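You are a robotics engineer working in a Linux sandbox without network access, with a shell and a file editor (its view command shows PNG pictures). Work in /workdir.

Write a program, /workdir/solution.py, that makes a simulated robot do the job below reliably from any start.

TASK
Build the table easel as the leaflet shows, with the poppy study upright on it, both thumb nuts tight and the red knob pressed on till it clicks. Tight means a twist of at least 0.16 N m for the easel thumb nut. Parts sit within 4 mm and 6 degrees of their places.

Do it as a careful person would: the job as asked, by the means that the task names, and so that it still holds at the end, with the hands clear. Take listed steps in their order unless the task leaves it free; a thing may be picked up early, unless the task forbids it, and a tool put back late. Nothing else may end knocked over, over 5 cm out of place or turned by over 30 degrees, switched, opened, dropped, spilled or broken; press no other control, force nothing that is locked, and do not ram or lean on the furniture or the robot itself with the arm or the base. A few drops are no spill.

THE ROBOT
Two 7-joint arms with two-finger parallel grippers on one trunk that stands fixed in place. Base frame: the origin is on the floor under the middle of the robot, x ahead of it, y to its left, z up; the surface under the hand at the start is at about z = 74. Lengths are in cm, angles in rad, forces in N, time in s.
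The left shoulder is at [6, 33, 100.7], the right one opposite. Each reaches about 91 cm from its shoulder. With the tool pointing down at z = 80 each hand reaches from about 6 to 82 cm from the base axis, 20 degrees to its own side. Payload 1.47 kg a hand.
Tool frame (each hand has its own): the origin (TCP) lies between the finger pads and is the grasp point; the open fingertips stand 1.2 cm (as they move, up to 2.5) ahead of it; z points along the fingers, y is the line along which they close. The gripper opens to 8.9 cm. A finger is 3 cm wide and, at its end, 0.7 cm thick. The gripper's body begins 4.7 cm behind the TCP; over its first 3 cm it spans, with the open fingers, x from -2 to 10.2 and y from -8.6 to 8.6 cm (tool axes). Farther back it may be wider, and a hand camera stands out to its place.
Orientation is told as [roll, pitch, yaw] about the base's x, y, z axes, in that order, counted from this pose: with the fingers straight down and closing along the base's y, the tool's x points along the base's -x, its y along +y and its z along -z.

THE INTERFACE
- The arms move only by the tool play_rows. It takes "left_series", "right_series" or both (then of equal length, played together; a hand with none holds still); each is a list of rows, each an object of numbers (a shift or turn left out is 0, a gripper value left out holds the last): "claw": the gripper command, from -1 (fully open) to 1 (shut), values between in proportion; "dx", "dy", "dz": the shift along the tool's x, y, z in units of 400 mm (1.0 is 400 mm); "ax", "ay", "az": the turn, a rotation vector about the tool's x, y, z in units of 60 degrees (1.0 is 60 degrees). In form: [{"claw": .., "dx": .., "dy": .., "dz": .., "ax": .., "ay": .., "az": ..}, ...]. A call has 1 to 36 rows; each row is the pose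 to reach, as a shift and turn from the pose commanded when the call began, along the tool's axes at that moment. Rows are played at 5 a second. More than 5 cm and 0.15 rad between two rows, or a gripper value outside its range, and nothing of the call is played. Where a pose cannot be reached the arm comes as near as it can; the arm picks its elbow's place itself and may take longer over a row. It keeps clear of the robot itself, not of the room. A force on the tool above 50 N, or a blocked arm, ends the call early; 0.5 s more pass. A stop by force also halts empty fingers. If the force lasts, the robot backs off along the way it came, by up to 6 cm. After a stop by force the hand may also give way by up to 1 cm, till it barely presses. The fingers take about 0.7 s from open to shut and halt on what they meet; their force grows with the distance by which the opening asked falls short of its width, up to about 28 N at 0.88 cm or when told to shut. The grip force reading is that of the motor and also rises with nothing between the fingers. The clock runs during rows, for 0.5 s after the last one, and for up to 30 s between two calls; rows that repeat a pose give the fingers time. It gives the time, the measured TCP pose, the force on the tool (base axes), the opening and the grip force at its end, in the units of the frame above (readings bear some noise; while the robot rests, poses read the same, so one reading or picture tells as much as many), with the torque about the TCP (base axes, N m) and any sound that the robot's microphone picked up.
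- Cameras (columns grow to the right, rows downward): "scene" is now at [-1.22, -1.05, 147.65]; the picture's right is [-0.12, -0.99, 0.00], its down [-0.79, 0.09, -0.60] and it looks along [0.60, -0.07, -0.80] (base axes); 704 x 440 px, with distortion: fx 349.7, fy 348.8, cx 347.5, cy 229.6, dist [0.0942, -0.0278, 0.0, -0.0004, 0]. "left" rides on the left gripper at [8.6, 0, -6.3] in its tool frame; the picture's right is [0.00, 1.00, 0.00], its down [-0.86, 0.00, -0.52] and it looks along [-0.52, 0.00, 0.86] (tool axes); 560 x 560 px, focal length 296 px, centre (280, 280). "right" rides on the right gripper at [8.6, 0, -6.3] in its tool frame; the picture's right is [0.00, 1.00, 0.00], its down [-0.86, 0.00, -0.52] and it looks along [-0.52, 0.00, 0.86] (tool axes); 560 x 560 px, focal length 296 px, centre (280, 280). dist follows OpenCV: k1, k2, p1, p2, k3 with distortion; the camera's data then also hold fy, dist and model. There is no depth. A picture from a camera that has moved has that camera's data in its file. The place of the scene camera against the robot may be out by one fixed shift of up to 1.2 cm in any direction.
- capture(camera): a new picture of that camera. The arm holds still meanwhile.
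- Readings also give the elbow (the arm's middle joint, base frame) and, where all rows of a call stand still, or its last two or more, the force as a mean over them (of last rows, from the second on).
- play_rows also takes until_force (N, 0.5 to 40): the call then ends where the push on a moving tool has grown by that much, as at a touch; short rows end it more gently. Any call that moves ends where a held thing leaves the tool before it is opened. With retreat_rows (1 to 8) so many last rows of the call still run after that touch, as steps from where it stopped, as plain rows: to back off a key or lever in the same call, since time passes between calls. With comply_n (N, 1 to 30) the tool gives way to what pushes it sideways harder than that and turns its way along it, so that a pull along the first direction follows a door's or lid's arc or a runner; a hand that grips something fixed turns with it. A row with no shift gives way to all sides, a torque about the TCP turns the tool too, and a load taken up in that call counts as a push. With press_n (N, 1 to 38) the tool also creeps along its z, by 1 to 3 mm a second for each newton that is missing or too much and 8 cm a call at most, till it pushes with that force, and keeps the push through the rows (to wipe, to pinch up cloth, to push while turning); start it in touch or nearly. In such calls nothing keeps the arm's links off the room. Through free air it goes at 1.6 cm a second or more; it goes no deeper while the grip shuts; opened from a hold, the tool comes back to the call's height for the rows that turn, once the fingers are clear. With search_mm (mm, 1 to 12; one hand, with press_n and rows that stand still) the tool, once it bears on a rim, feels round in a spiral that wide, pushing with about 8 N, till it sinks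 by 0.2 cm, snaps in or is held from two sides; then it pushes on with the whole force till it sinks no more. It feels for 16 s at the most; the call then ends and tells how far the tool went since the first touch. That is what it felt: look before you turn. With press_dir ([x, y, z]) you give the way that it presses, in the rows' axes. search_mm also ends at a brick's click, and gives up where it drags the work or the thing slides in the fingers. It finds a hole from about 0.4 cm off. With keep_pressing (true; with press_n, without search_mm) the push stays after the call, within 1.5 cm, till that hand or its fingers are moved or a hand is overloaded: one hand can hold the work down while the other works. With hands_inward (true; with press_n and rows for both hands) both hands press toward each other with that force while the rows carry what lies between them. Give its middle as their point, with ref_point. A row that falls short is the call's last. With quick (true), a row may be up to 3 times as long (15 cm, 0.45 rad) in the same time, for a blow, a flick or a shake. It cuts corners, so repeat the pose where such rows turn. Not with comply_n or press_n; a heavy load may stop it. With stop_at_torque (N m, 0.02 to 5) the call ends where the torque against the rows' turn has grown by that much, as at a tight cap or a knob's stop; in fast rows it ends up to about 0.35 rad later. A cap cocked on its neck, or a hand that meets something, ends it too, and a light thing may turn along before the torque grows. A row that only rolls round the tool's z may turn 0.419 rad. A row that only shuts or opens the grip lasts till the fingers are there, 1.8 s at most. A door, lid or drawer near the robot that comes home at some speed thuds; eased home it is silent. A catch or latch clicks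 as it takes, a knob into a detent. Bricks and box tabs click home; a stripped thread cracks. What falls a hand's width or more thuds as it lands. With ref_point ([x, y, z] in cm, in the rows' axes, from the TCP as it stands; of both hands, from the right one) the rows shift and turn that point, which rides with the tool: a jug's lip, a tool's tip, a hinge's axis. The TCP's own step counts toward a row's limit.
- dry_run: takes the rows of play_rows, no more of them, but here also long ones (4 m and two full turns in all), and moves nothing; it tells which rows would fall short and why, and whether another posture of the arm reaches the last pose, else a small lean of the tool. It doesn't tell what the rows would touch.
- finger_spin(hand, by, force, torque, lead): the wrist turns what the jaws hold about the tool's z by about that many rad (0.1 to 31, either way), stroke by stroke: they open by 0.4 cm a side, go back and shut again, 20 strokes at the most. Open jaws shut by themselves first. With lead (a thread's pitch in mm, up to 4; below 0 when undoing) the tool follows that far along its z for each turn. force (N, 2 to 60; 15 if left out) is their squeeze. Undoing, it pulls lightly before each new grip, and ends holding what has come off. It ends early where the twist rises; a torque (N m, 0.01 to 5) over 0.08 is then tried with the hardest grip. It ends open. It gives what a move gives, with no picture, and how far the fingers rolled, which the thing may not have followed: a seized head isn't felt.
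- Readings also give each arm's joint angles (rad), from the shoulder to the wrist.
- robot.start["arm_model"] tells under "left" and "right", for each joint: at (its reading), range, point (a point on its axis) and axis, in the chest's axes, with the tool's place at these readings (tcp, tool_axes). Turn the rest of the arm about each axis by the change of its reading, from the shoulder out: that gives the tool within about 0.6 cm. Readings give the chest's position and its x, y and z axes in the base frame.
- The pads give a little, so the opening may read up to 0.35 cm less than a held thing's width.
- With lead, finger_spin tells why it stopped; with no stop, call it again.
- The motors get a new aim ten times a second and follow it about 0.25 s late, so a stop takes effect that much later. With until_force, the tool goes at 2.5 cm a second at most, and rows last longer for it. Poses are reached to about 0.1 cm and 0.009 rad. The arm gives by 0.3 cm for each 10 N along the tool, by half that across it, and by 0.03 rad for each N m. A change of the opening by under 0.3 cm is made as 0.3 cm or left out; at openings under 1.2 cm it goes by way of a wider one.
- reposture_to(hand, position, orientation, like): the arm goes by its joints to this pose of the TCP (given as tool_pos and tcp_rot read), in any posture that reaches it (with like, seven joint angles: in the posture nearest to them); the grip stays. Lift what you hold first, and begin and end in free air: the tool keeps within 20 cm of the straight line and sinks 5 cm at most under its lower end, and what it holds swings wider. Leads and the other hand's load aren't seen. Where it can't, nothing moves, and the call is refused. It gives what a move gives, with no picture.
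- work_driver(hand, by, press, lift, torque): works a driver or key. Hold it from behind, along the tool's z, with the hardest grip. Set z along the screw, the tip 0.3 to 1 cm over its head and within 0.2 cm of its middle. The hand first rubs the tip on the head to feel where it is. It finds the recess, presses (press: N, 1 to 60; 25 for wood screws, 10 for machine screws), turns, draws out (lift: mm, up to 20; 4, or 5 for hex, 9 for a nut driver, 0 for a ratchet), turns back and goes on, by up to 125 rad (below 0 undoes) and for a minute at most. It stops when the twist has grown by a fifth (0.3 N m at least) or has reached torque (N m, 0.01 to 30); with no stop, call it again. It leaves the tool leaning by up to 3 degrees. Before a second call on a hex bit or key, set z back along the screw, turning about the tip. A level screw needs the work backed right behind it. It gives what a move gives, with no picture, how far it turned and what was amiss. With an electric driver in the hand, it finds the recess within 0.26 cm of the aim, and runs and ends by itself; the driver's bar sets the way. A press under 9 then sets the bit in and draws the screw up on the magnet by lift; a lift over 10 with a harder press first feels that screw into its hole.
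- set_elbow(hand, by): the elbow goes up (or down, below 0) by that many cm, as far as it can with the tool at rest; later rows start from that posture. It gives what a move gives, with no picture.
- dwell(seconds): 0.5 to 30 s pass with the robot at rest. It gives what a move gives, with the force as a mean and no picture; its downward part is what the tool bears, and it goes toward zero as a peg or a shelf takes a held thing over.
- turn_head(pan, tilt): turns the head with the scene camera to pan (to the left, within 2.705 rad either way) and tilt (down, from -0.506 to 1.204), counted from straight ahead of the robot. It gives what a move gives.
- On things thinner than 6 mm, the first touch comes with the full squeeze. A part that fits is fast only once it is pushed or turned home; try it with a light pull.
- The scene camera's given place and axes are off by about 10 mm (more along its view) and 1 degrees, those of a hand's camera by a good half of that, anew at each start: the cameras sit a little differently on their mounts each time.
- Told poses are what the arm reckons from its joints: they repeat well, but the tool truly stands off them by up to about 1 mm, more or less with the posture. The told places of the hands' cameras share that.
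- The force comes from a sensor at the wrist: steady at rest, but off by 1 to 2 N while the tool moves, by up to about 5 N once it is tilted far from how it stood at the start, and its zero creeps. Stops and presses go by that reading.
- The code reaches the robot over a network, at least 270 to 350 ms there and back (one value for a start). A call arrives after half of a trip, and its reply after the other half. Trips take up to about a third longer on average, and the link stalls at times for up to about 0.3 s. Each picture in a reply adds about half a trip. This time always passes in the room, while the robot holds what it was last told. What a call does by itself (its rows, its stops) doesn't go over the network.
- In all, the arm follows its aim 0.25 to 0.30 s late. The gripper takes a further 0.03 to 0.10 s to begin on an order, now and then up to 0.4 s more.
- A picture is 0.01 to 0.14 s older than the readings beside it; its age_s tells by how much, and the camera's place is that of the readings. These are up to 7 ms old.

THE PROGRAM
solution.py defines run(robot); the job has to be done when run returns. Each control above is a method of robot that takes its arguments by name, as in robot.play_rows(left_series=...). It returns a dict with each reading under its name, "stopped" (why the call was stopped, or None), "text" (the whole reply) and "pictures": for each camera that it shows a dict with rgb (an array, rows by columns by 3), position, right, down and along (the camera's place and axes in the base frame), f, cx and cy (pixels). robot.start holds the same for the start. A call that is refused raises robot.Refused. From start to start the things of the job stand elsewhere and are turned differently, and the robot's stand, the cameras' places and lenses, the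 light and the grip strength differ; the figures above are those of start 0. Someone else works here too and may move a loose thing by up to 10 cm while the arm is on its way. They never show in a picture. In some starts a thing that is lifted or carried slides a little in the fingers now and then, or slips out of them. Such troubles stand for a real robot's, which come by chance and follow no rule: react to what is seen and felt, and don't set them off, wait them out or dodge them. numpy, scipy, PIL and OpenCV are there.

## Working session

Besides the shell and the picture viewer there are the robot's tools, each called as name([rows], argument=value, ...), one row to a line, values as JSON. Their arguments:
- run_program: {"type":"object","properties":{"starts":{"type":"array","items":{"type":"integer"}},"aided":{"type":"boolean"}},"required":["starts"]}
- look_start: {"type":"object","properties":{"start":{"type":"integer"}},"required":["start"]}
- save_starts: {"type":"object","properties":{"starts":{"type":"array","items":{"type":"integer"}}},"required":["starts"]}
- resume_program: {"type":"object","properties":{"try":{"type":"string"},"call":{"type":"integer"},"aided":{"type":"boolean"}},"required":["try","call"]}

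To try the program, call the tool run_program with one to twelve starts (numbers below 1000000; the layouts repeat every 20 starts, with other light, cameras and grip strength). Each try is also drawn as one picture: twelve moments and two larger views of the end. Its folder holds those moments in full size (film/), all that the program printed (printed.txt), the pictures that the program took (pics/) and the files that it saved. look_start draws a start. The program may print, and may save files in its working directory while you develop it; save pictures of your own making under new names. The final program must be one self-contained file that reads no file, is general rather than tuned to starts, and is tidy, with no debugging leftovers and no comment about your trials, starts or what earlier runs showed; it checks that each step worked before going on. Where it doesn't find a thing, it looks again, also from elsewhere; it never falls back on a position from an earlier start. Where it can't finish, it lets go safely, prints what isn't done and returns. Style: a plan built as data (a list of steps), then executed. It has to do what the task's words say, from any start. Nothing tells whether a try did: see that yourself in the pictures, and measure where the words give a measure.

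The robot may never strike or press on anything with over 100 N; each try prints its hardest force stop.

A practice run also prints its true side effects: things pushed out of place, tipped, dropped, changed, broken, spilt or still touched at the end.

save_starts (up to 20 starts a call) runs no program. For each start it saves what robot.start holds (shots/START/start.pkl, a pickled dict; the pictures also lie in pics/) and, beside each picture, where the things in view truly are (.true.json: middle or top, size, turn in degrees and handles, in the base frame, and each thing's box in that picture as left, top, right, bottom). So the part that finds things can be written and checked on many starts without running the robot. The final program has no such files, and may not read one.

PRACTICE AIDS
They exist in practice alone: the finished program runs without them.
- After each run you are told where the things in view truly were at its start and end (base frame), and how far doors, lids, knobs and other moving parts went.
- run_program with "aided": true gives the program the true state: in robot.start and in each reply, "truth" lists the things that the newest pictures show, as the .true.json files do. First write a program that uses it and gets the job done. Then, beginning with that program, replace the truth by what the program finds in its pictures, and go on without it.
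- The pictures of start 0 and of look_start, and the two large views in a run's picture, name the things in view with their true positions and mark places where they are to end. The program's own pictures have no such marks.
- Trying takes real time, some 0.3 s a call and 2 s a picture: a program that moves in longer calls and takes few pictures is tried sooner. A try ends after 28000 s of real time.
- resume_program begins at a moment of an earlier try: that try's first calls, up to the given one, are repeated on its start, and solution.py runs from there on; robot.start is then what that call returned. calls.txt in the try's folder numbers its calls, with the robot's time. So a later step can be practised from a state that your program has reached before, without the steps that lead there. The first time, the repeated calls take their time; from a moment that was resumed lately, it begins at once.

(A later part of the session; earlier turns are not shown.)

```bash
cd /workdir; cat src/f_parts.py
```

```text
# ---------------------------------------------------------------------------- the parts

def base_shape():
    arc = [(11.5, 7.55), (11.37, 7.87), (11.05, 8.0)]
    half = arc + [(-x, y) for x, y in arc[::-1]]
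    shape = Shape().prism(half + [(-x, -y) for x, y in half], "z", 0, 2.8, ends=(False, True))
    for x in (-7.5, 7.5):
        shape.window(x, 2, 2.8, 0.84, 0.84).window(x, 5.05, 2.8, 0.54, 1.84)
    shape.ring((-7, -5, 2.8), Z, 2.27, hole=True).ring((7, -5, 2.8), Z, 1.87, hole=True)
    return shape.window(0, 2, 2.8, 1.04, 0.54).solid((-11.5, -8, 0), (11.5, 8, 2.8))


def upright_shape():
    shape = Shape().block((-0.8, -0.8, 0), (0.8, 0.8, 17.3)).rod(0.27, 17.3, 19.7, ends=(False, True))
    for side in (-Y, Y):
        shape.ring(0.8 * side + 5.6 * Z, side, 0.44, hole=True)
    for side in (-X, X, -Y, Y):
        shape.mark("hole" if side[1] else "no hole", side,
                   *(0.8 * side + z * Z for z in (5.6, 4.4, 6.8)))
    return shape


def mast_shape():
    shape = Shape().block((-1, -0.5, 0), (1, 0.5, 23.6)).rod(0.3, 23.6, 24.4, ends=(False, True))
    for side in (-Y, Y):
        shape.mark("beech", side, 0.2 * side + 24.05 * Z)
    return shape


def study_shape():
    shape = Shape().block((-6.2, -0.25, 0), (6.2, 0.25, 13.8))
    for look, spots in (("paper", itertools.product((-5.2, 5.2), (4.5, 12.6))),
                        ("poppy", ((-2, 10), (-1, 9), (2.5, 7)))):
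        for x, z in spots:
            shape.mark(look, -Y, (x, -0.25, z)).mark("no " + look, Y, (-x, 0.25, z))
    return shape


def brace_shape():
    outline = [(-1.55, 0), (2, 0), (2, 2.4), (-1, 4.8), (-2, 4.8), (-2, 2.05), (-1.55, 2.05)]
    shape = Shape().prism(outline, "x", -0.5, 0.5)
    shape.solid((-0.5, -1.55, 0), (0.5, 2, 2.4)).solid((-0.5, -2, 2.05), (0.5, -1, 4.8))
    slope = Boxes.of(((-0.5, 0, -1.8), (0.5, 3.84, 0))).at(shift(0, -1, 4.8) @ turn(X, -0.6747))
    shape.hull += slope
    shape.core += slope.grown(-0.04)
    return shape


def ledge_shape():
    outline = [(-2.55, 0), (2.55, 0), (2.55, 1.4), (-0.75, 1.4), (-0.75, 2.2), (-1.25, 2.2),
               (-1.25, 1.4), (-2.05, 1.4), (-2.05, 2.2), (-2.55, 2.2)]
    shape = Shape().prism(outline, "x", -10, 10)
    shape.slab((-10, -2.55, 0), (10, 2.55, 1.4),
               (-7.5, 0.95, 0.88, 0.88), (0, 0.95, 1.09, 0.59), (7.5, 0.95, 0.88, 0.88))
    return shape.solid((-10, -2.55, 1.3), (10, -2.05, 2.2)).solid((-10, -1.25, 1.3), (10, -0.75, 2.2))


def rail_shape():
    shape = Shape().prism([(-1.2, 0), (1.2, 0), (1.2, 1.2), (-1.2, 1.2)], "x", -9.2, 9.2)
    for x, (z, face) in itertools.product((-7.5, 7.5), ((0, -Z), (1.2, Z))):
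        shape.ring((x, 0, z), face, 0.38, hole=True)
    return shape.slab((-9.2, -1.2, 0), (9.2, 1.2, 1.2), (0, 0, 1.09, 0.59))


def clamp_shape():
    outline = [(-1.85, 0), (-1.3, 0), (-1.3, 0.6), (1.15, 0.6), (1.15, 0), (1.85, 0), (1.85, 1.8),
               (-1.85, 1.8)]
    shape = Shape().prism(outline, "x", -2.6, 2.6)
    shape.slab((-2.6, -1.85, 0.6), (2.6, 1.85, 1.8), (0, 0.5, 1.06, 0.56))
    shape.solid((-2.6, -1.85, 0), (2.6, -1.3, 0.7)).solid((-2.6, 1.15, 0), (2.6, 1.85, 0.7))
    return shape.mark("dark", Z, (0, 0.6, 1.8)).mark("beech", Z, (0, -0.6, 1.8))


def washer_shape():
    return Shape().rod(1.0, 0, 0.3).ring(0 * Z, -Z, 0.34, hole=True).ring(0.3 * Z, Z, 0.34, hole=True)


def nut_shape():
    shape = Shape().rod(1.17, 0.42, 1.3).rod(0.7, 0, 0.42, ends=(True, False))
    return shape.ring(0 * Z, -Z, 0.3, hole=True).ring(1.3 * Z, Z, 0.3, hole=True)


def cup_shape(radius, height, inner):
    return Shape().rod(radius, 0, height).ring((0, 0, height), Z, inner, hole=True)


def knob_shape():
    profile = (0.89, 0), (0.89, 0.96), (1.03, 1.35), (1.09, 1.77), (0.49, 2.29)
    shape = Shape().ring(0 * Z, -Z, 0.89).ring(0 * Z, -Z, 0.32, hole=True)
    shape.ring(1.77 * Z, Z, 1.09, faces=((0.75, 0.66), (-0.14, 1)))
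    shape.ring(2.29 * Z, Z, 0.49, faces=((1, 0), (0.75, 0.66)))
    for bottom, top in zip(profile, profile[1:]):
        shape.cone(bottom, top)
    return shape


def pin_shape():
    shape = Shape().rod(0.4, -2.52, 2.52, axis=Y)
    for side in (-X, X, -Z, Z):
        shape.mark("brass", side, -1.5 * Y, 0 * Y, 1.5 * Y)
    return shape.ring(2.6 * Y, Y, 0.32, hole=True).ring(-2.6 * Y, -Y, 0.32, hole=True)


def tray_shape():
    shape = Shape().block((-7.4, -3, 0), (7.4, 3, 0.6))
    for x in (-5.7, -1.9):
        shape.solid((x - 0.7, -0.55, 0.6), (x + 0.7, 2.3, 1.6))
    for x in (1.9, 5.7):
        shape.block((x - 0.5, -2, 0.6), (x + 0.5, 2, 1.5))
    return shape


def leaflet_shape():
    slope = shift(0, 0, 0.5) @ turn(X, -0.495)
    shape = Shape().line((-21, 0, 0.5), (21, 0, 0.5), -Y, -Y)
    for x in (-21, 21):
        shape.line((x, 0, 0.5), moved(slope, (x, 0, 20)), Z - Y, Z - Y)
    shape.hull = Boxes.of(((-21.2, 0, 0), (21.2, 2, 31))).at(slope) + Boxes.of(((-21.2, 0, 0), (21.2, 15, 1)))
    shape.core = shape.hull.grown(-0.4)
    return shape


SPARE = 6    # grips that cost this much serve only to carry a part, not to build it in


@dataclass(eq=False)
class Grip:
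    """The tool's pose in a part's frame, the part's width there, how unwelcome the grip is, how
    far each finger opens, and how much farther the fingertips feel for what the part lies on."""
    T: np.ndarray
    width: float
    cost: float
    play: float = 0.7
    dip: float = 0.0


def grips(points, pointing, cameras, width, leans, cost=0.0, play=0.7, dip=0.0, corner=False):
    """Grips whose fingertips reach as deep as a point, with the camera on one of the given sides.

    leans maps each lean about the line of closing to its cost; below 0 the hand leans toward the
    camera. With corner, a leaning fingertip has its leading corner near the point.
    """
    found = []
    for point, camera, (lean, extra) in itertools.product(points, cameras, leans.items()):
        square = pose(point, np.column_stack([camera, np.cross(pointing, camera), pointing]))
        tip = shift(corner * 0.7 * np.sign(lean), 0, -TIP_CORNER * abs(np.sin(lean)))
        T = square @ tip @ turn(Y, lean) @ shift(0, 0, -finger_reach(width))
        found.append(Grip(T, width, cost + extra, play, dip))
    return found


def slanted(point, side, width, top=Z):
    """Grips from between a side and the top, to turn a part that lies with one of them up so that
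    the other is."""
    return (grips([point], -side, (top,), width, {-0.6: SPARE + 2.5})
            + grips([point], -side, (-top,), width, {0.98: SPARE + 2.5}))


@dataclass(eq=False)
class Kind:
    """A sort of thing: its look, its grips, the ways in which it can lie (the usual one first),
    and either the turns that change nothing about it or the axis about which it is round."""
    name: str
    shape: Shape
    colour: str
    grips: list = ()
    lies: tuple = (SAME,)
    turns: tuple = (SAME,)
    axis: np.ndarray = None

    def __post_init__(self):
        self.rests = []
        for T in self.lies:
            corners = self.shape.body.at(T).corners().reshape(-1, 3)
            middle = (corners.min(0) + corners.max(0)) / 2
            self.rests.append(shift(-middle[0], -middle[1], -corners[:, 2].min()) @ T)
        corners = self.shape.body.corners().reshape(-1, 3)
        self.middle, self.half = (corners.min(0) + corners.max(0)) / 2, np.ptp(corners, axis=0) / 2
        self.swing = np.minimum(0.5 / np.sqrt((self.half ** 2).sum() - self.half ** 2), 0.25)
        if self.axis is not None:
            self.turns = [T @ turn(self.axis, k * PI / 8) for T in self.turns for k in range(16)]

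    def makeshifts(self, T):
        """Grips from above on the thing in any pose, to take it out of a tight place. They close
        along its axes; those of a round thing are spun till the first lies level."""
        up, spin, found = T[2, :3], SAME, []
        if self.axis is not None:
            level = np.cross(self.axis, up)
            spin = turn(self.axis, np.arctan2(np.cross(X, level) @ self.axis, X @ level))
        axes, floor = spin[:3, :3].T, self.shape.body.at(T @ spin).corners()[..., 2].min()
        for closing, half in zip(axes, self.half):
            if half > 3.5 or abs(closing @ up) > 0.72:
                continue
            down = unit(closing * (closing @ up) - up)
            side = np.cross(closing, down)
            k = (abs(axes @ side) * self.half).argmax()
            curved = self.axis is not None and abs((closing + axes[k]) @ self.axis) < 0.5
            span = 0.8 if curved else min(self.half[k] + 0.4, 5.5)
            for share in np.linspace(-1, 1, 5 if span > 2 else 3):
                point = self.middle + share * span * axes[k]
                height = moved(T, point)[2] - max(floor, TABLE)
                for short, dip in ((0, 0.2), (max(0.6 * height, 0.3), 0.5)):
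                    found += grips([point + (min(height - 0.15, 1.2) - short) * down], down,
                                   (side, -side), 2 * half, {0: 0, 0.45: 1, -0.45: 1, 0.8: 2, -0.8: 2},
                                   SPARE + 2.2 + abs(share) + dip, 0.35 + 0.15 * (self.half.max() > 3),
                                   dip * (height < 0.5), corner=True)
        return found

    def like(self, A, B, cm, rad):
        """Whether two poses of this kind of thing are much the same."""
        agreement = np.einsum("ij,kij->k", A[:3, :3], B[:3, :3] @ np.array(self.turns)[:, :3, :3])
        return (np.linalg.norm(moved(A, self.middle) - moved(B, self.middle)) < cm
                and agreement.max() > 1 + 2 * np.cos(rad))

    def suited(self, wishes, rest):
        """Those of the wishes (arm, grip) that come from above when it lies in that way."""
        return {(arm, grip): cost for (arm, grip), cost in wishes.items()
                if (rest @ np.array(self.turns) @ grip.T)[:, 2, 2].min() < -0.4}

    def stands_round(self, T):
        """Whether it is round about the vertical in a pose."""
        return self.axis is not None and abs(T[2, :3] @ self.axis) > 0.9

    def lies_as_usual(self, T):
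        return max(T[2, :3] @ spin[:3, :3] @ self.rests[0][2, :3] for spin in self.turns) > 0.9

    def settled(self, T):
        """The place on the table and the way of lying that it would tip into, and by what angle."""
        axes = np.array([(T @ spin @ inv(rest))[:3, :3]
                         for rest in self.rests for spin in self.turns])
        k = axes[:, 2, 2].argmax()
        yaw = np.arctan2(axes[k, 1, 0] - axes[k, 0, 1], axes[k, 0, 0] + axes[k, 1, 1])
        return (flat(*moved(T, self.middle)[:2], yaw), self.rests[k // len(self.turns)],
                np.arccos(min(axes[k, 2, 2], 1)))


HALF_TURN = (SAME, turn(Z, PI))
ON_BACK, ON_SIDE, OVER = turn(X, -PI / 2), turn(Y, PI / 2), turn(Y, PI)
FAR = {0.55: SPARE, 0.8: SPARE + 0.5, 1.0: SPARE + 1}    # leans that fetch a thing from far off
LEANS = {0: 0, 0.3: 0.5, -0.3: 0.5}
CUPS = {0.35: 0, 0.6: 0.3, -0.35: 0.5, 0: 0.5, -0.6: 0.8, 0.85: 0.8, -0.85: 1.2}
POSTS = {-0.26: 0, -0.1: 0.6, -0.45: 1.0}

KINDS = {kind.name: kind for kind in (
    Kind("base", base_shape(), "beech", (
        grips([(-7, -7.3, 1.5)], -Z, (X, -X), 1.4, {0: 0, 0.25: 1}, play=1.1)
        + grips([(-10.05, -5, 1.5)], -Z, (Y, -Y), 2.9, {0: 0, 0.25: 1}, play=1.1)
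        + grips([(7, -7.06, 1.5)], -Z, (X, -X), 1.88, {0: 0.7, 0.25: 1.7}, play=0.75)
        + grips([(9.81, -5, 1.5)], -Z, (Y, -Y), 3.38, {0: 0.7, 0.25: 1.7}, play=0.75))),
    Kind("leaflet", leaflet_shape(), "white"),
    Kind("tray", tray_shape(), "walnut"),
    Kind("stand", Shape().block((-6.9, -3, 0), (6.9, 3, 3.3)), "walnut"),
    Kind("study", study_shape(), "white",
         grips([(-3.5, 0, 12.1), (3.5, 0, 12.1)], -Z, (X, -X), 0.5, LEANS), (ON_BACK,)),
    Kind("ledge", ledge_shape(), "beech", (
        grips([(4.25, 0, 0.15)], -Z, (X,), 5.1, {0.2: 0})
        + grips([(-4.25, 0, 0.15)], -Z, (-X,), 5.1, {0.2: 0})
        + grips([(x, 0, 0.2) for x in (-4, 0, 4)], -Z, (X, -X), 5.1, LEANS, SPARE)
        + grips([(x, -1.65, 1.52) for x in (-4, 0, 4)], -Z, (X, -X), 1.8, {0: 3}, SPARE, 0.45)
        + grips([(x, 0, 0.9) for x in (-5, -2, 2, 5)], Z, (X, -X), 5.1, {0: 0}, SPARE)
        + grips([(x, 0.4, 0.7) for x in (-4, 4)], -Y, (X, -X), 1.4, {0: 0}, SPARE)
        + grips([(x, -0.4, 1.1) for x in (-4, 4)], Y, (X, -X), 2.2, {0: 0}, SPARE)),
        (SAME, OVER @ turn(X, 0.238), ON_BACK, inv(ON_BACK))),
    Kind("rail", rail_shape(), "beech", (
        grips([(-3.75, 0, 0.2), (3.75, 0, 0.2)], -Z, (X,), 2.4, {0: 0, 0.25: 0.5, -0.25: 0.7})
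        + grips([(-3.75, 0.8, 0.6), (3.75, 0.8, 0.6)], Y, (X,), 1.2, LEANS, SPARE)),
        (SAME, ON_BACK), HALF_TURN + tuple(shift(0, 0, 1.2) @ OVER @ T for T in HALF_TURN)),
    Kind("upright", upright_shape(), "beech", (
        grips([(0, 0.6, 9), (0, 0.6, 11)], Y, (Z,), 1.6, POSTS)
        + grips([(0.6, 0, 9)], X, (Z,), 1.6, POSTS, 1)
        + grips([(0, 0.6, z) for z in (4, 9, 14)], Y, (Z, -Z), 1.6, {0: 0, 0.5: 0.5}, SPARE)
        + grips([(0.6, 0, z) for z in (4, 9, 14)], X, (Z, -Z), 1.6, {0: 0, 0.5: 0.5}, SPARE)),
        (ON_BACK, ON_SIDE @ ON_BACK), HALF_TURN),
    Kind("mast", mast_shape(), "walnut", (
        grips([(0, 0.35, 11.5), (0, 0.35, 13.5)], Y, (Z,), 2.0, POSTS)
        + grips([(0, 0.35, z) for z in (7, 12, 17)], Y, (Z, -Z), 2.0, {0: 0, 0.4: 0.5}, SPARE)
        + grips([(0.7, 0, z) for z in (7, 17)], X, (Z, -Z), 1.0, {0: 0}, SPARE)),
        (ON_BACK, ON_SIDE @ ON_BACK), HALF_TURN),
    Kind("clamp", clamp_shape(), "beech", (
        grips([(0, 0, 0.75)], -Z, (Y, -Y), 5.2, LEANS, 0.3)
        + grips([(0, 0, 0.2)], -Z, (X, -X), 3.7, {**LEANS, **FAR})
        + grips([(0, 0, 0.2)], -Z, (Y, -Y), 5.2, FAR)
        + grips([(0, 0, 1.55)], Z, (X, -X), 3.7, LEANS, SPARE)
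        + grips([(0, 0, 1.55)], Z, (Y, -Y), 5.2, LEANS, SPARE)),
        (SAME, OVER, ON_BACK, inv(ON_BACK), ON_SIDE, inv(ON_SIDE))),
    Kind("brace", brace_shape(), "walnut", (
        grips([(0, -0.1, 2.3)], -Z, (Y,), 1.0, {-0.46: 0, -0.62: 0.4})
        + grips([(0, -0.1, 2.3)], -Z, (-Y,), 1.0, {0.46: 1.5, 0.7: 0.8})
        + grips([(0, 0, 1.5)], -Z, (Y, -Y), 1.0, {0: SPARE, **FAR})
        + slanted((-0.35, 0, 1.45), X, 4.0) + slanted((0.35, 0, 1.45), -X, 4.0)),
        (SAME, ON_SIDE, inv(ON_SIDE), ON_BACK)),
    Kind("pot", cup_shape(2.18, 5.0, 1.94), "clay", (
        grips([(0, 0, 2.3)], -Z, (X,), 4.4, CUPS) + grips([(0, 0, 2.0)], Z, (X,), 4.4, LEANS, SPARE)),
        (SAME, ON_BACK, OVER), axis=Z),
    Kind("beaker", cup_shape(1.77, 6.2, 1.53), "green", (
        grips([(0, 0, 2.6)], -Z, (X,), 3.6, CUPS) + grips([(0, 0, 2.2)], Z, (X,), 3.6, LEANS, SPARE)),
        (SAME, ON_BACK, OVER), axis=Z),
    Kind("knob", knob_shape(), "red", (
        grips([(0, 0, 0.7)], -Z, (X,), 2.2, {0: 0}, corner=True)
        + grips([(0, 0, 0.3)], -Z, (X,), 2.2, FAR, corner=True)
        + slanted((-0.75, 0, 1.3), X, 2.2) + slanted((-0.75, 0, 1.05), X, 2.2, -Z)),
        (SAME, turn(X, 0.11) @ ON_BACK, OVER), axis=Z),
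    Kind("nut", nut_shape(), "brass", (
        grips([(0, 0, 0.25)], -Z, (X,), 2.35, {0: 0, **FAR}, corner=True)
        + slanted((-1.0, 0, 1.2), X, 2.35) + slanted((-1.0, 0, 0.25), X, 2.35, -Z)),
        (SAME, ON_BACK, OVER), axis=Z),
    Kind("washer", washer_shape(), "white", (
        grips([(0, 0, -0.2)], -Z, (X,), 2.0, {0: 0}, play=0.4)
        + grips([(0, 0, 0.15)], -Z, (X,), 2.0, {0: 3}, play=0.4, dip=0.35)),
        turns=(SAME, shift(0, 0, 0.3) @ OVER), axis=Z),
    Kind("pin", pin_shape(), "brass", (
        grips([(0, -2.35, -1.25)], -Z, (-Y,), 0.8, {-0.44: 0}, play=0.5)
        + grips([(0, -2.6, -1.1)], -Z, (-Y,), 0.8, {-0.2: 0.6, 0: 1.2}, play=0.5)
        + grips([(0, y, -0.2) for y in (-3.1, -2.5, 0)], -Z, (Y, -Y), 0.8, {0: SPARE}, play=0.4,
                dip=0.3)),
        turns=HALF_TURN, axis=Y))}
HOLDERS = dict(stand=[("study", shift(0, 0, 0.6))],
               tray=[("pin", shift(-5.7, 0, 2)), ("pin", shift(-1.9, 0, 2)),
                     ("washer", shift(1.9, 0, 1.5)), ("washer", shift(5.7, 0, 1.5))])
```

```bash
cd /workdir; cat src/g_scene.py
```

```text
# ---------------------------------------------------------------------------- the scene

class Chart:
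    """Pictures laid onto level planes over the table: rows along x, columns along y. It counts the
    pictures that see each cell and those that show a colour there. The known boxes hide cells;
    of them, those that are alike may show that colour themselves."""
    CELL, ORIGIN, SIZE = 0.3, np.array([12.0, -78.0]), (340, 430)

    def __init__(self, views, colour, heights, known, alike=None):
        total = np.zeros((len(heights), *self.SIZE, 2), np.float32)
        rows, columns = np.indices(self.SIZE, np.float32, sparse=True)
        for view in views:
            clear = view.clear_of(view.robot + known)
            shown = view.shows(colour) * (clear if alike is None else view.clear_of(view.robot + alike))
            layers = np.float32(np.dstack([shown, clear | shown]))
            lens = np.array([[view.f, 0, view.centre[0]], [0, view.f, view.centre[1]], [0, 0, 1]])
            for level, height in zip(total, heights):
                warp = lens @ inv(view.T)[:3] @ [[0, self.CELL, self.ORIGIN[0]],
                                                 [self.CELL, 0, self.ORIGIN[1]],
                                                 [0, 0, TABLE + height], [0, 0, 1]]
                ahead = warp[2, 0] * columns + warp[2, 2] > -warp[2, 1] * rows
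                cv2.accumulate(cv2.warpPerspective(layers, warp, self.SIZE[::-1],
                                                   flags=cv2.INTER_LINEAR | cv2.WARP_INVERSE_MAP),
                               level, np.uint8(ahead))
        self.hits, self.sights = total[..., 0], total[..., 1]
        self.seen = self.sights[0] > 0.5
        self.share = self.hits[0] / (self.sights[0] + 0.2)

    @classmethod
    def cells(cls, points):
        return np.int32(np.round((np.asarray(points)[..., :2] - cls.ORIGIN) / cls.CELL))

    @classmethod
    def stamp(cls, boxes, reach):
        """The boxes' footprint, in a square of cells about the origin."""
        mask = np.zeros((2 * reach + 1,) * 2, np.uint8)
        for corners in boxes.corners():
            points = np.int32(np.round((corners[:, 1::-1] / cls.CELL + reach) * 8))
            cv2.fillConvexPoly(mask, cv2.convexHull(points), 1, shift=3)
        return mask

    def matches(self, boxes, turn_of_symmetry, allowed, count):
        """The likeliest poses of a footprint that has this colour inside and another round it."""
        radius = np.linalg.norm(boxes.corners()[..., :2], axis=2).max()
        yaws = np.arange(0, turn_of_symmetry, max(min(0.9 / radius, 0.26), 0.08))
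        scores, stamps = [], [self.stamp(boxes.at(turn(Z, yaw)), int(radius / self.CELL) + 6)
                              for yaw in yaws]
        for inside in stamps:
            rim = (cv2.dilate(inside, np.ones((9, 9))) - cv2.dilate(inside, np.ones((3, 3))))
            scores.append(cv2.filter2D(self.share, -1, np.float32(inside / inside.sum()
                                                                  - rim / rim.sum())))
        best, which = np.max(scores, 0) * allowed, np.argmax(scores, 0)
        found = []
        while len(found) < count and best.max() > max([0.2] + [0.6 * f[1] for f in found]):
            cell = np.unravel_index(best.argmax(), best.shape)
            x, y = self.ORIGIN + self.CELL * np.array(cell)
            found.append((shift(x, y, TABLE) @ turn(Z, yaws[which[cell]]), best[cell]))
            taken = np.argwhere(ndimage.binary_dilation(stamps[which[cell]], iterations=4))
            taken = np.clip(taken + cell - len(stamps[0]) // 2, 0, np.array(self.SIZE) - 1)
            best[tuple(taken.T)] = 0
        return found


class Cloud:
    """The room over the table, rated for holding an unknown thing of some colour."""
    HEIGHTS = np.arange(0.3, 27, 0.6)
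    SCALE = np.array([Chart.CELL, Chart.CELL, 0.6])
    ORIGIN = np.r_[Chart.ORIGIN, TABLE - 0.3]

    def __init__(self, views, colour, known, alike, allowed):
        chart = Chart(views, colour, self.HEIGHTS, known, alike)
        share = np.moveaxis(chart.hits / (chart.sights + 0.7), 0, 2) ** 2 * allowed[..., None]
        self.share = np.pad(share, ((0, 0), (0, 0), (1, 0)), constant_values=-1)
        self.random = np.random.default_rng(2)

    def likeness(self, points, axes, middles):
        """How well the inner half of the points lies in the colour and the outer half beside it."""
        cells = np.rint((points @ axes.transpose(0, 2, 1) + middles[:, None] - self.ORIGIN) / self.SCALE)
        cells = np.clip(np.int32(cells), 0, np.array(self.share.shape) - 1)
        inner, outer = np.split(self.share[tuple(np.moveaxis(cells, 2, 0))], 2, 1)
        return inner.mean(1) - np.maximum(outer, 0).mean(1) - 0.004 * (middles[:, 2] - TABLE)

    def matches(self, kind, count):
        """The likeliest distinct poses of a kind of thing, each with its likeness."""
        random, body, n = self.random, kind.shape.body, 1200
        points = kind.middle + (kind.half + 1.3) * random.uniform(-1, 1, (6000, 3))
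        outside = (abs((points[:, None, None] - body.middle[:, None]) @ body.axes)[:, :, 0]
                   - body.half).max(2).min(1)
        inner, outer = points[outside < 0][:70], points[(outside > 0.5) & (outside < 1.3)]
        points = np.vstack([inner, outer[:len(inner)]]) - kind.middle
        cells = np.argwhere(self.share > max(0.4 * self.share.max(), 0.1))
        if not len(cells):
            return []
        weight = self.share[tuple(cells.T)] ** 3 * np.exp(-cells[:, 2] / 20.0)
        middles = self.ORIGIN + self.SCALE * random.choice(cells, n, p=weight / weight.sum())
        axes = Rotation.from_quat(random.normal(size=(n, 4))).as_matrix()
        score = self.likeness(points, axes, middles)
        for k, size in enumerate(np.geomspace(1.5, 0.12, 70)):
            turns = Rotation.from_rotvec(random.normal(size=middles.shape) * size * 1.5 * kind.swing)
            tried = axes @ turns.as_matrix(), middles + random.normal(size=middles.shape) * size / 2
            new = self.likeness(points, *tried)
            better = new > score
            axes[better], middles[better], score[better] = tried[0][better], tried[1][better], new[better]
            order = np.argsort(-score)[:n if k < 30 else 300]
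            axes, middles, score = axes[order], middles[order], score[order]
        found = []
        for R, middle, likeness in zip(axes, middles, score):
            T = pose(middle, R) @ pose(-kind.middle)
            if (len(found) < count and likeness > 0.6 * score[0]
                    and not any(kind.like(T, other, 1.2, 0.5) for other, _ in found)):
                found.append((T, np.sqrt(max(likeness, 0))))
        return found


class Thing:
    """One thing. Its guess is the pose of a pivot on its carrier (a hand, the base or, with
    None, the room), and the offset leads from that pivot to the thing's own frame."""
    LIFT = 8 * Z

    def __init__(self, kind):
        self.kind, self.shape = kind, kind.shape
        self.carrier, self.guess, self.offset = None, None, SAME
        self.level = True         # whether it is known to lie level
        self.exit = self.LIFT     # the way by which it comes free
        self.seat = None
        self.makeshifts = []
        self.tried = []           # the stances in which a hand has gone for it
        self.misses = collections.Counter()    # failed tries at it, by reason

    @property
    def chain(self):
        return (self.carrier.chain if self.carrier else []) + [self.guess, self.offset]

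    @property
    def local(self):
        return self.guess.T @ self.offset

    @property
    def T(self):
        return resolve(self.chain)[0]

    def set(self, local, carrier=None, pivot=None, level=True):
        """Without a pivot it gets one under its middle if it lies level, else one at its middle."""
        if pivot is None and level:
            boxes = self.shape.body.at(local)
            pivot = shift(*boxes.middle[0, :2], (boxes.middle - boxes.extent())[:, 2].min())
        elif pivot is None:
            pivot = local @ pose(self.kind.middle)
        self.carrier, self.guess, self.offset = carrier, Guess(pivot), inv(pivot) @ local
        self.level, self.exit = level, self.LIFT
        if not carrier:
            self.makeshifts = self.kind.makeshifts(local)

    def doubt(self, wide=1.0):
        """Opens the guess to a new fit, as far as the thing can have moved where it is."""
        if isinstance(self.carrier, Arm):
            self.guess.doubt((0.1 * wide, 0.07, 0.08 * wide), (0.012, 0.021 * wide - 0.009, 0.012), 0)
        elif self.carrier:
            self.guess.doubt((0.05 * wide, 0.05 * wide, 0.08 * wide), 0.022, 0.8)
        elif self.level:
            self.guess.doubt((0.15 * wide, 0.15 * wide, 0.04),
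                             (0.003, 0.003, 0.4 * wide * min(self.kind.swing.min(), 0.2)),
                             (1, 1, 0, 0, 0, 1))
        else:
            self.guess.doubt(0.08 * wide, 0.2 * wide * self.kind.swing)


@dataclass(order=True)
class Find:
    """A pose in which a thing may lie, and what speaks for it. The best has the most merit."""
    merit: float
    score: float = field(compare=False)
    share: float = field(compare=False)
    T: np.ndarray = field(default=None, compare=False)
    likeness: float = field(default=0.0, compare=False)
    level: bool = field(default=False, compare=False)


class Scene:
    """What is known about the table and the things on it."""
    STOCK = ("base", "leaflet", "stand", "study", "tray", "pin", "pin", "washer", "washer", "ledge",
             "rail", "upright", "upright", "mast", "clamp", "brace", "brace", "pot", "beaker",
             "knob", "nut", "nut")
    SURE = 0.72    # the share of a thing's edges that leaves no doubt about it

    def __init__(self):
        self.things = [Thing(KINDS[name]) for name in self.STOCK]
        self.base = self.things[0]
        self.top = np.ones(Chart.SIZE, bool)
        self.bare = np.zeros(Chart.SIZE, bool)
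        self.odds = np.ones(Chart.SIZE)    # how well a part may lie in each cell
        self.near_edge = 15.0

    def room(self):
        """The table, the wall behind it, the clutter on its far left and the side wall."""
        edge = self.near_edge
        return Boxes.of(((edge - 1, -78, 60), (120, 130, TABLE)),
                        ((edge + 70, -99, 60), (130, 130, 200)),
                        ((edge + 35, 50, 60), (120, 130, 102)), ((-50, -140, 60), (130, -90, 200)))

    def loose(self):
        """The parts that are not yet built in."""
        return [t for t in self.known() if t.kind.grips and t is not self.base and not t.carrier]

    def movable(self):
        """The loose parts that need no holder to stand in."""
        return [t for t in self.loose() if not self.slots(t.kind)]

    def slots(self, kind):
        """The poses in which holders take a kind of part."""
        return [holder.T @ offset for holder in self.known()
                for name, offset in HOLDERS.get(holder.kind.name, []) if name == kind.name]

    def free_slots(self, thing):
        taken = [t.T[:3, 3] for t in self.known([thing]) if t.kind is thing.kind]
        return [T for T in self.slots(thing.kind)
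                if all(np.linalg.norm(T[:3, 3] - place) > 1.5 for place in taken)]

    def riders(self):
        return [t for t in self.things if t.carrier is self.base]

    def every(self, name):
        return [t for t in self.things if t.kind.name == name]

    def known(self, without=()):
        """The things whose place is known, but for some and what rides on those."""
        return [t for t in self.things if t.guess and not {t, t.carrier or t} & set(without)]

    def boxes(self, without=(), which="hull"):
        return Boxes.join(getattr(t.shape, which).at(t.T) for t in self.known(without))

    def sightings(self, thing, views):
        cores = Boxes.join(t.shape.core.at(t.T) for t in self.known() if t is not thing)
        return [Sighting(view, thing.shape, thing.chain, view.robot + cores) for view in views]

    def measure(self, views, things, earlier=(), adjust=True):
        """Fits the things to the views and to earlier sightings of them, and gives the new
        sightings of each. A thing that they do not bear out is sought within wider bounds.
        Between several views the hands' poses are adjusted as well."""
        drifts = list({view.drift: None for view in views + [s.view for s in earlier]})
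        drifts = drifts * (adjust and len(drifts) > 1)
        guesses, bounds, results = [t.guess for t in things] + drifts, np.ones(len(things)), []
        before = [g.T for g in guesses]
        wanted = self.SURE + 0.12 * np.array([isinstance(t.carrier, Arm) or len(views) == 1
                                              for t in things])
        counts = np.array([sum(map(len, self.sightings(thing, views))) for thing in things])
        for _ in range(3):
            for guess, T in zip(guesses, before):
                guess.T = T
            for thing, wide in zip(things, bounds):
                thing.doubt(wide)
            for drift in drifts:
                drift.doubt(*DRIFT, 0)
            seen = [self.sightings(thing, views) for thing in things]
            rough = [(v.drift, 4 * v.drift.cov) for v in views if v.drift in drifts]
            rough += [(thing.guess, thing.guess.cov) for thing in things[::-1]]
            fit(sum(seen, list(earlier)), guesses, rough)
            LOG("measured", [(t.kind.name, [len(x) for x in s], round(support(s), 2)) for t, s in zip(things, seen)], bounds.max(), SHOW(views, sum(seen, [])))
            shares = np.array([support(s, 0.85 * count) for s, count in zip(seen, counts)])
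            shares = np.where(counts < 15, wanted, shares)
            merit = shares.sum() - 0.06 * np.log(bounds).sum()
            results.append((merit, seen, [g.T for g in guesses]))
            if (shares >= wanted).all():
                break
            bounds = bounds * np.where(shares < wanted, 3, 1)
        _, seen, poses = max(results, key=lambda result: result[0])
        for guess, T in zip(guesses, poses):
            guess.T = T
        return seen

    def confirms(self, views, thing, least=0.55):
        """Measures one thing; if the views do not bear it out, its guess stays as it was."""
        before = thing.guess.T
        seen = self.measure(views, [thing], adjust=False)[0]
        distance, angle = gap(before, thing.guess.T)
        jump = distance + angle * thing.kind.half.max()
        if (jump < (4 if thing is self.base else 2)
                and support(seen) > max(least, 0.68 * (jump > 0.7), 0.85 * (jump > 2))):
            return True
        thing.guess.T = before
        return False

    def face(self, thing, views):
        """The study has the same outline from front and back. Turns its guess round if the colours
        of its faces say so, and tells whether they are clear. Other things need no such check."""
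        if thing.kind.name != "study":
            return True
        own = marked(self.sightings(thing, views))
        thing.offset = thing.offset @ turn(Z, PI)
        turned = marked(self.sightings(thing, views))
        LOG("faces", own, turned)
        if turned < own + 0.25:
            thing.offset = thing.offset @ turn(Z, PI)
        return abs(turned - own) > 0.25

    def chart_table(self, views):
        """Finds the table top and the room on it that nothing unknown takes up."""
        chart = Chart(views, "table", [0], self.boxes().grown(0.5))
        bare = chart.share > 0.35
        rows = np.flatnonzero(bare.sum(1) > 0.5 * chart.seen.sum(1) + 20)
        self.near_edge = Chart.ORIGIN[0] + Chart.CELL * rows[0]
        depth = slice(rows[0], rows[0] + int(70 / Chart.CELL))
        columns = np.flatnonzero(bare[depth].sum(0) > 0.4 * chart.seen[depth].sum(0) + 10)
        self.top = np.zeros(Chart.SIZE, bool)
        self.top[depth, columns[0]:columns[-1] + 1] = True
        self.bare = self.top & ndimage.binary_closing(bare | ~chart.seen, iterations=2)
        self.rate_cells()

    def rate_cells(self):
        """Once all parts are found, whatever else lies on the table is no likely place for one."""
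        strange = ndimage.binary_dilation(self.top & ~self.bare, iterations=3)
        self.odds = self.top * np.where(strange & all(t.guess for t in self.things), 0.35, 1)

    def footprints(self, thing, rest, views):
        """Rough level poses of a thing, each with its likeness, among no other known things."""
        kind = thing.kind
        if kind.name == "leaflet":
            x, y = np.indices(Chart.SIZE) * Chart.CELL + Chart.ORIGIN[:, None, None]
            behind = (abs(x - self.base.T[0, 3] - 16) < 12) & (abs(y - self.base.T[1, 3]) < 20)
            askew = turn(Z, -PI / 2 - 0.3)
            foot = Boxes.of(((-21, 0, 0), (21, 3, 1))).at(askew)
            return [(T @ askew @ inv(rest), 1.0) for T, _ in
                    Chart(views, kind.colour, [0], Boxes()).matches(foot, 0.61, behind, 1)]
        boxes = kind.shape.body.at(rest)
        height = (boxes.middle + boxes.extent())[:, 2].max()
        chart = Chart(views, kind.colour, [0.6 * height], self.boxes([thing]).grown(0.3))
        if kind.stands_round(rest):
            return chart.matches(boxes, 0.01, self.odds, 3)
        spins = 2 if boxes.extent()[:, :2].max() > 2.4 else 8
        return [(T @ turn(Z, 2 * PI * k / spins), likeness)
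                for T, likeness in chart.matches(boxes, PI, self.odds, 3) for k in range(spins)]

    def lying(self, thing, views, rests, wide=1.0):
        """Guesses for a thing that lies on the table: (guess, offset, likeness, whether level)."""
        for rest in rests:
            size = thing.shape.body.at(rest).extent().max(0)[:2]
            for T, likeness in self.footprints(thing, rest, views):
                yield (Guess(T, (*wide * (0.4 + 0.03 * size), 0.02),
                             (0.002, 0.002, min(wide * 0.5 / size.max(), 0.2))), rest, likeness, True)

    def slotted(self, thing):
        """The same for a thing that is in a holder."""
        for T in self.free_slots(thing):
            yield Guess(T, (0.4, 0.4, 0.05), 0.03), SAME, 0.4, True

    def tumbled(self, thing, views):
        """The same for a thing that may lie anyhow, also on other things."""
        kind = thing.kind
        alike = Boxes.join(t.shape.hull.at(t.T) for t in self.known([thing])
                           if t.kind.colour in (kind.colour, "white"))
        cloud = Cloud(views, kind.colour, self.boxes([thing]).grown(0.3), alike.grown(0.3), self.odds)
        for T, likeness in cloud.matches(kind, 20):
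            place, rest, tip = kind.settled(T)
            for turned in [T] + [place @ rest] * int(0.08 < tip < 0.6):
                middle = pose(moved(T, kind.middle), turned[:3, :3])
                yield Guess(middle, 0.4, kind.swing), pose(-kind.middle), likeness, False

    def oddness(self, thing, T):
        """How much speaks against a thing's lying in a pose: it is sunk into the table or a wall,
        borne by nothing, or tilted with nothing to lean on."""
        body, room, others = thing.shape.body.at(T), self.room(), self.boxes([thing])
        if body.touch(room, -0.7) or not body.touch(room[:1] + others, 0.8):
            return 0.6
        if thing.kind.settled(T)[2] < 0.12:
            return 0.05
        return 0.08 if body.touch(others, 0.4) else 0.2

    def find(self, thing, views, anyhow=False, least=0.0):
        """Looks for a thing in its holder and all over the table, lying as usual or anyhow. It is
        taken as found if enough speaks for it, and at least the given share of its edges. Of poses
        that do about as well, the usual one wins, or the one that explains more edges."""
        kind, cores, found = thing.kind, self.boxes([thing], "core"), [Find(0, 0, 0)]
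        group = [(kind.shape, SAME)] + [(KINDS[name].shape, offset)
                                        for name, offset in HOLDERS.get(kind.name, [])]
        riding = Boxes.join(t.shape.core.at(t.local) for t in self.things if t.carrier is thing)

        def rate(guess, offset, likeness, level):
            blockers = cores + riding.at(guess.T @ offset)
            seen = [Sighting(view, shape, [guess, offset @ place], view.robot + blockers)
                    for view in views for shape, place in group]
            spread = guess.cov / 4
            fit(seen, [guess], [(guess, guess.cov)] + [(guess, spread)] * (not level))
            T, edges = guess.T @ offset, sum(s.support() for s in seen)
            share = support(seen, 45 * anyhow)
            score = share + 0.6 * likeness + 0.4 * (marked(seen) - 0.5)
            score -= 0 if level else self.oddness(thing, T)
            LOG("     ", kind.name, guess.T[:3, 3], T[2, :3], level, likeness, support(seen), marked(seen), sum(map(len, seen)), score)
            merit = score + 0.2 * np.log1p(edges) + 0.08 * kind.lies_as_usual(T)
            return Find(merit, score, share, T, likeness, level)

        rests = kind.rests if anyhow else kind.rests[:1]
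        sources = [itertools.chain(self.slotted(thing), self.lying(thing, views, rests)),
                   self.lying(thing, views, rests[:1], 2.5)]
        for source in sources + [self.tumbled(thing, views)] * (anyhow and thing is not self.base):
            found += itertools.starmap(rate, source)
            best = max(found)
            if best.score > 0.95 and best.share > self.SURE + 0.08 * anyhow:
                break
        if best.score > 0.8 and not best.level:
            place, rest, _ = kind.settled(best.T)
            height = (moved(best.T, kind.middle) - moved(place @ rest, kind.middle))[2]
            for rise, doubt, level in ((0, 0.02, True), (height, 0.3, False)):
                lying = Guess(pose(rise * Z) @ place, (0.2, 0.2, doubt), (0.002, 0.002, 0.05))
                best = max(best, rate(lying, rest, best.likeness, level))
        if best.score > 0.8 and best.level:
            middle = pose(moved(best.T, kind.middle))
            turned = Guess(middle @ turn(Z, PI), (0.1, 0.1, 0.02), (0.002, 0.002, 0.01))
            best = max(best, rate(turned, inv(middle) @ best.T, best.likeness, True))
        if best.score < 0.95 or best.share < least:
            return False
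        thing.set(best.T, level=best.level)
        return True

    def calibrate(self, views):
        """Finds the base and, from its several views, how the cameras sit on the hands."""
        mounts = list({view.mount: None for view in views})
        start, best = [(m.T, m.cov) for m in mounts], (0.75, None, None)
        wide = Guess(cm=0.9, rad=(0.012, 0.012, 0.04)).cov
        for T, _ in self.footprints(self.base, SAME, views)[:2]:
            for mount, (M, cov) in zip(mounts, start):
                mount.T, mount.home, mount.cov = M, M, cov
            self.base.guess = Guess(T, (1, 1, 0.02), (0.001, 0.001, 0.06))
            seen = [s for s in self.sightings(self.base, views) if len(s) > 40]
            slack = [Guess(cm=0.06, rad=0.002) for _ in seen]
            for s, guess in zip(seen, slack):
                s.chain = s.chain + [guess]
            fit(seen, [self.base.guess] + mounts + slack, [(guess, wide) for guess in slack])
            LOG("base", support(seen), [round(support([s]), 2) for s in seen])
            best = max(best, (support(seen), self.base.guess, [m.T for m in mounts]),
                       key=lambda entry: entry[0])
        _, self.base.guess, fitted = best
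        for k, mount in enumerate(mounts):
            mount.T, mount.cov = (fitted[k], start[k][1] / 9) if fitted else start[k]
            mount.home = mount.T
        return fitted is not None

    def refine(self, views):
        """Adjusts the cameras and the larger wooden things to each other."""
        things = [t for t in self.known() if t.kind.colour in ("beech", "walnut") and t.level]
        for thing in things:
            thing.guess.doubt((0.2, 0.2, 0.01), (0.001, 0.001, 0.02))
        links = {link: None for view in views for link in (view.drift, view.mount)}
        fit([s for t in things for s in self.sightings(t, views)],
            [t.guess for t in things] + list(links), reaches=(2.5, 1.8))

    def take_stock(self, views, anyhow):
        """Looks for every thing whose place is not known."""
        for thing in self.things:
            if not thing.guess and self.find(thing, views, anyhow):
                for name, offset in HOLDERS.get(thing.kind.name, []):
                    for rider in [t for t in self.every(name) if not t.guess][:1]:
                        rider.set(thing.T @ offset)

    def review(self, views, without):
        """Checks the things on the table against the views, and finds those that have moved."""
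        for thing in self.known(without):
            if (not thing.carrier and thing.kind.name != "leaflet"
                    and in_view(self.sightings(thing, views)) and not self.confirms(views, thing)):
                LOG("review:", thing.kind.name, "is doubtful")
                self.find(thing, views, bool(thing.kind.grips), self.SURE)
```

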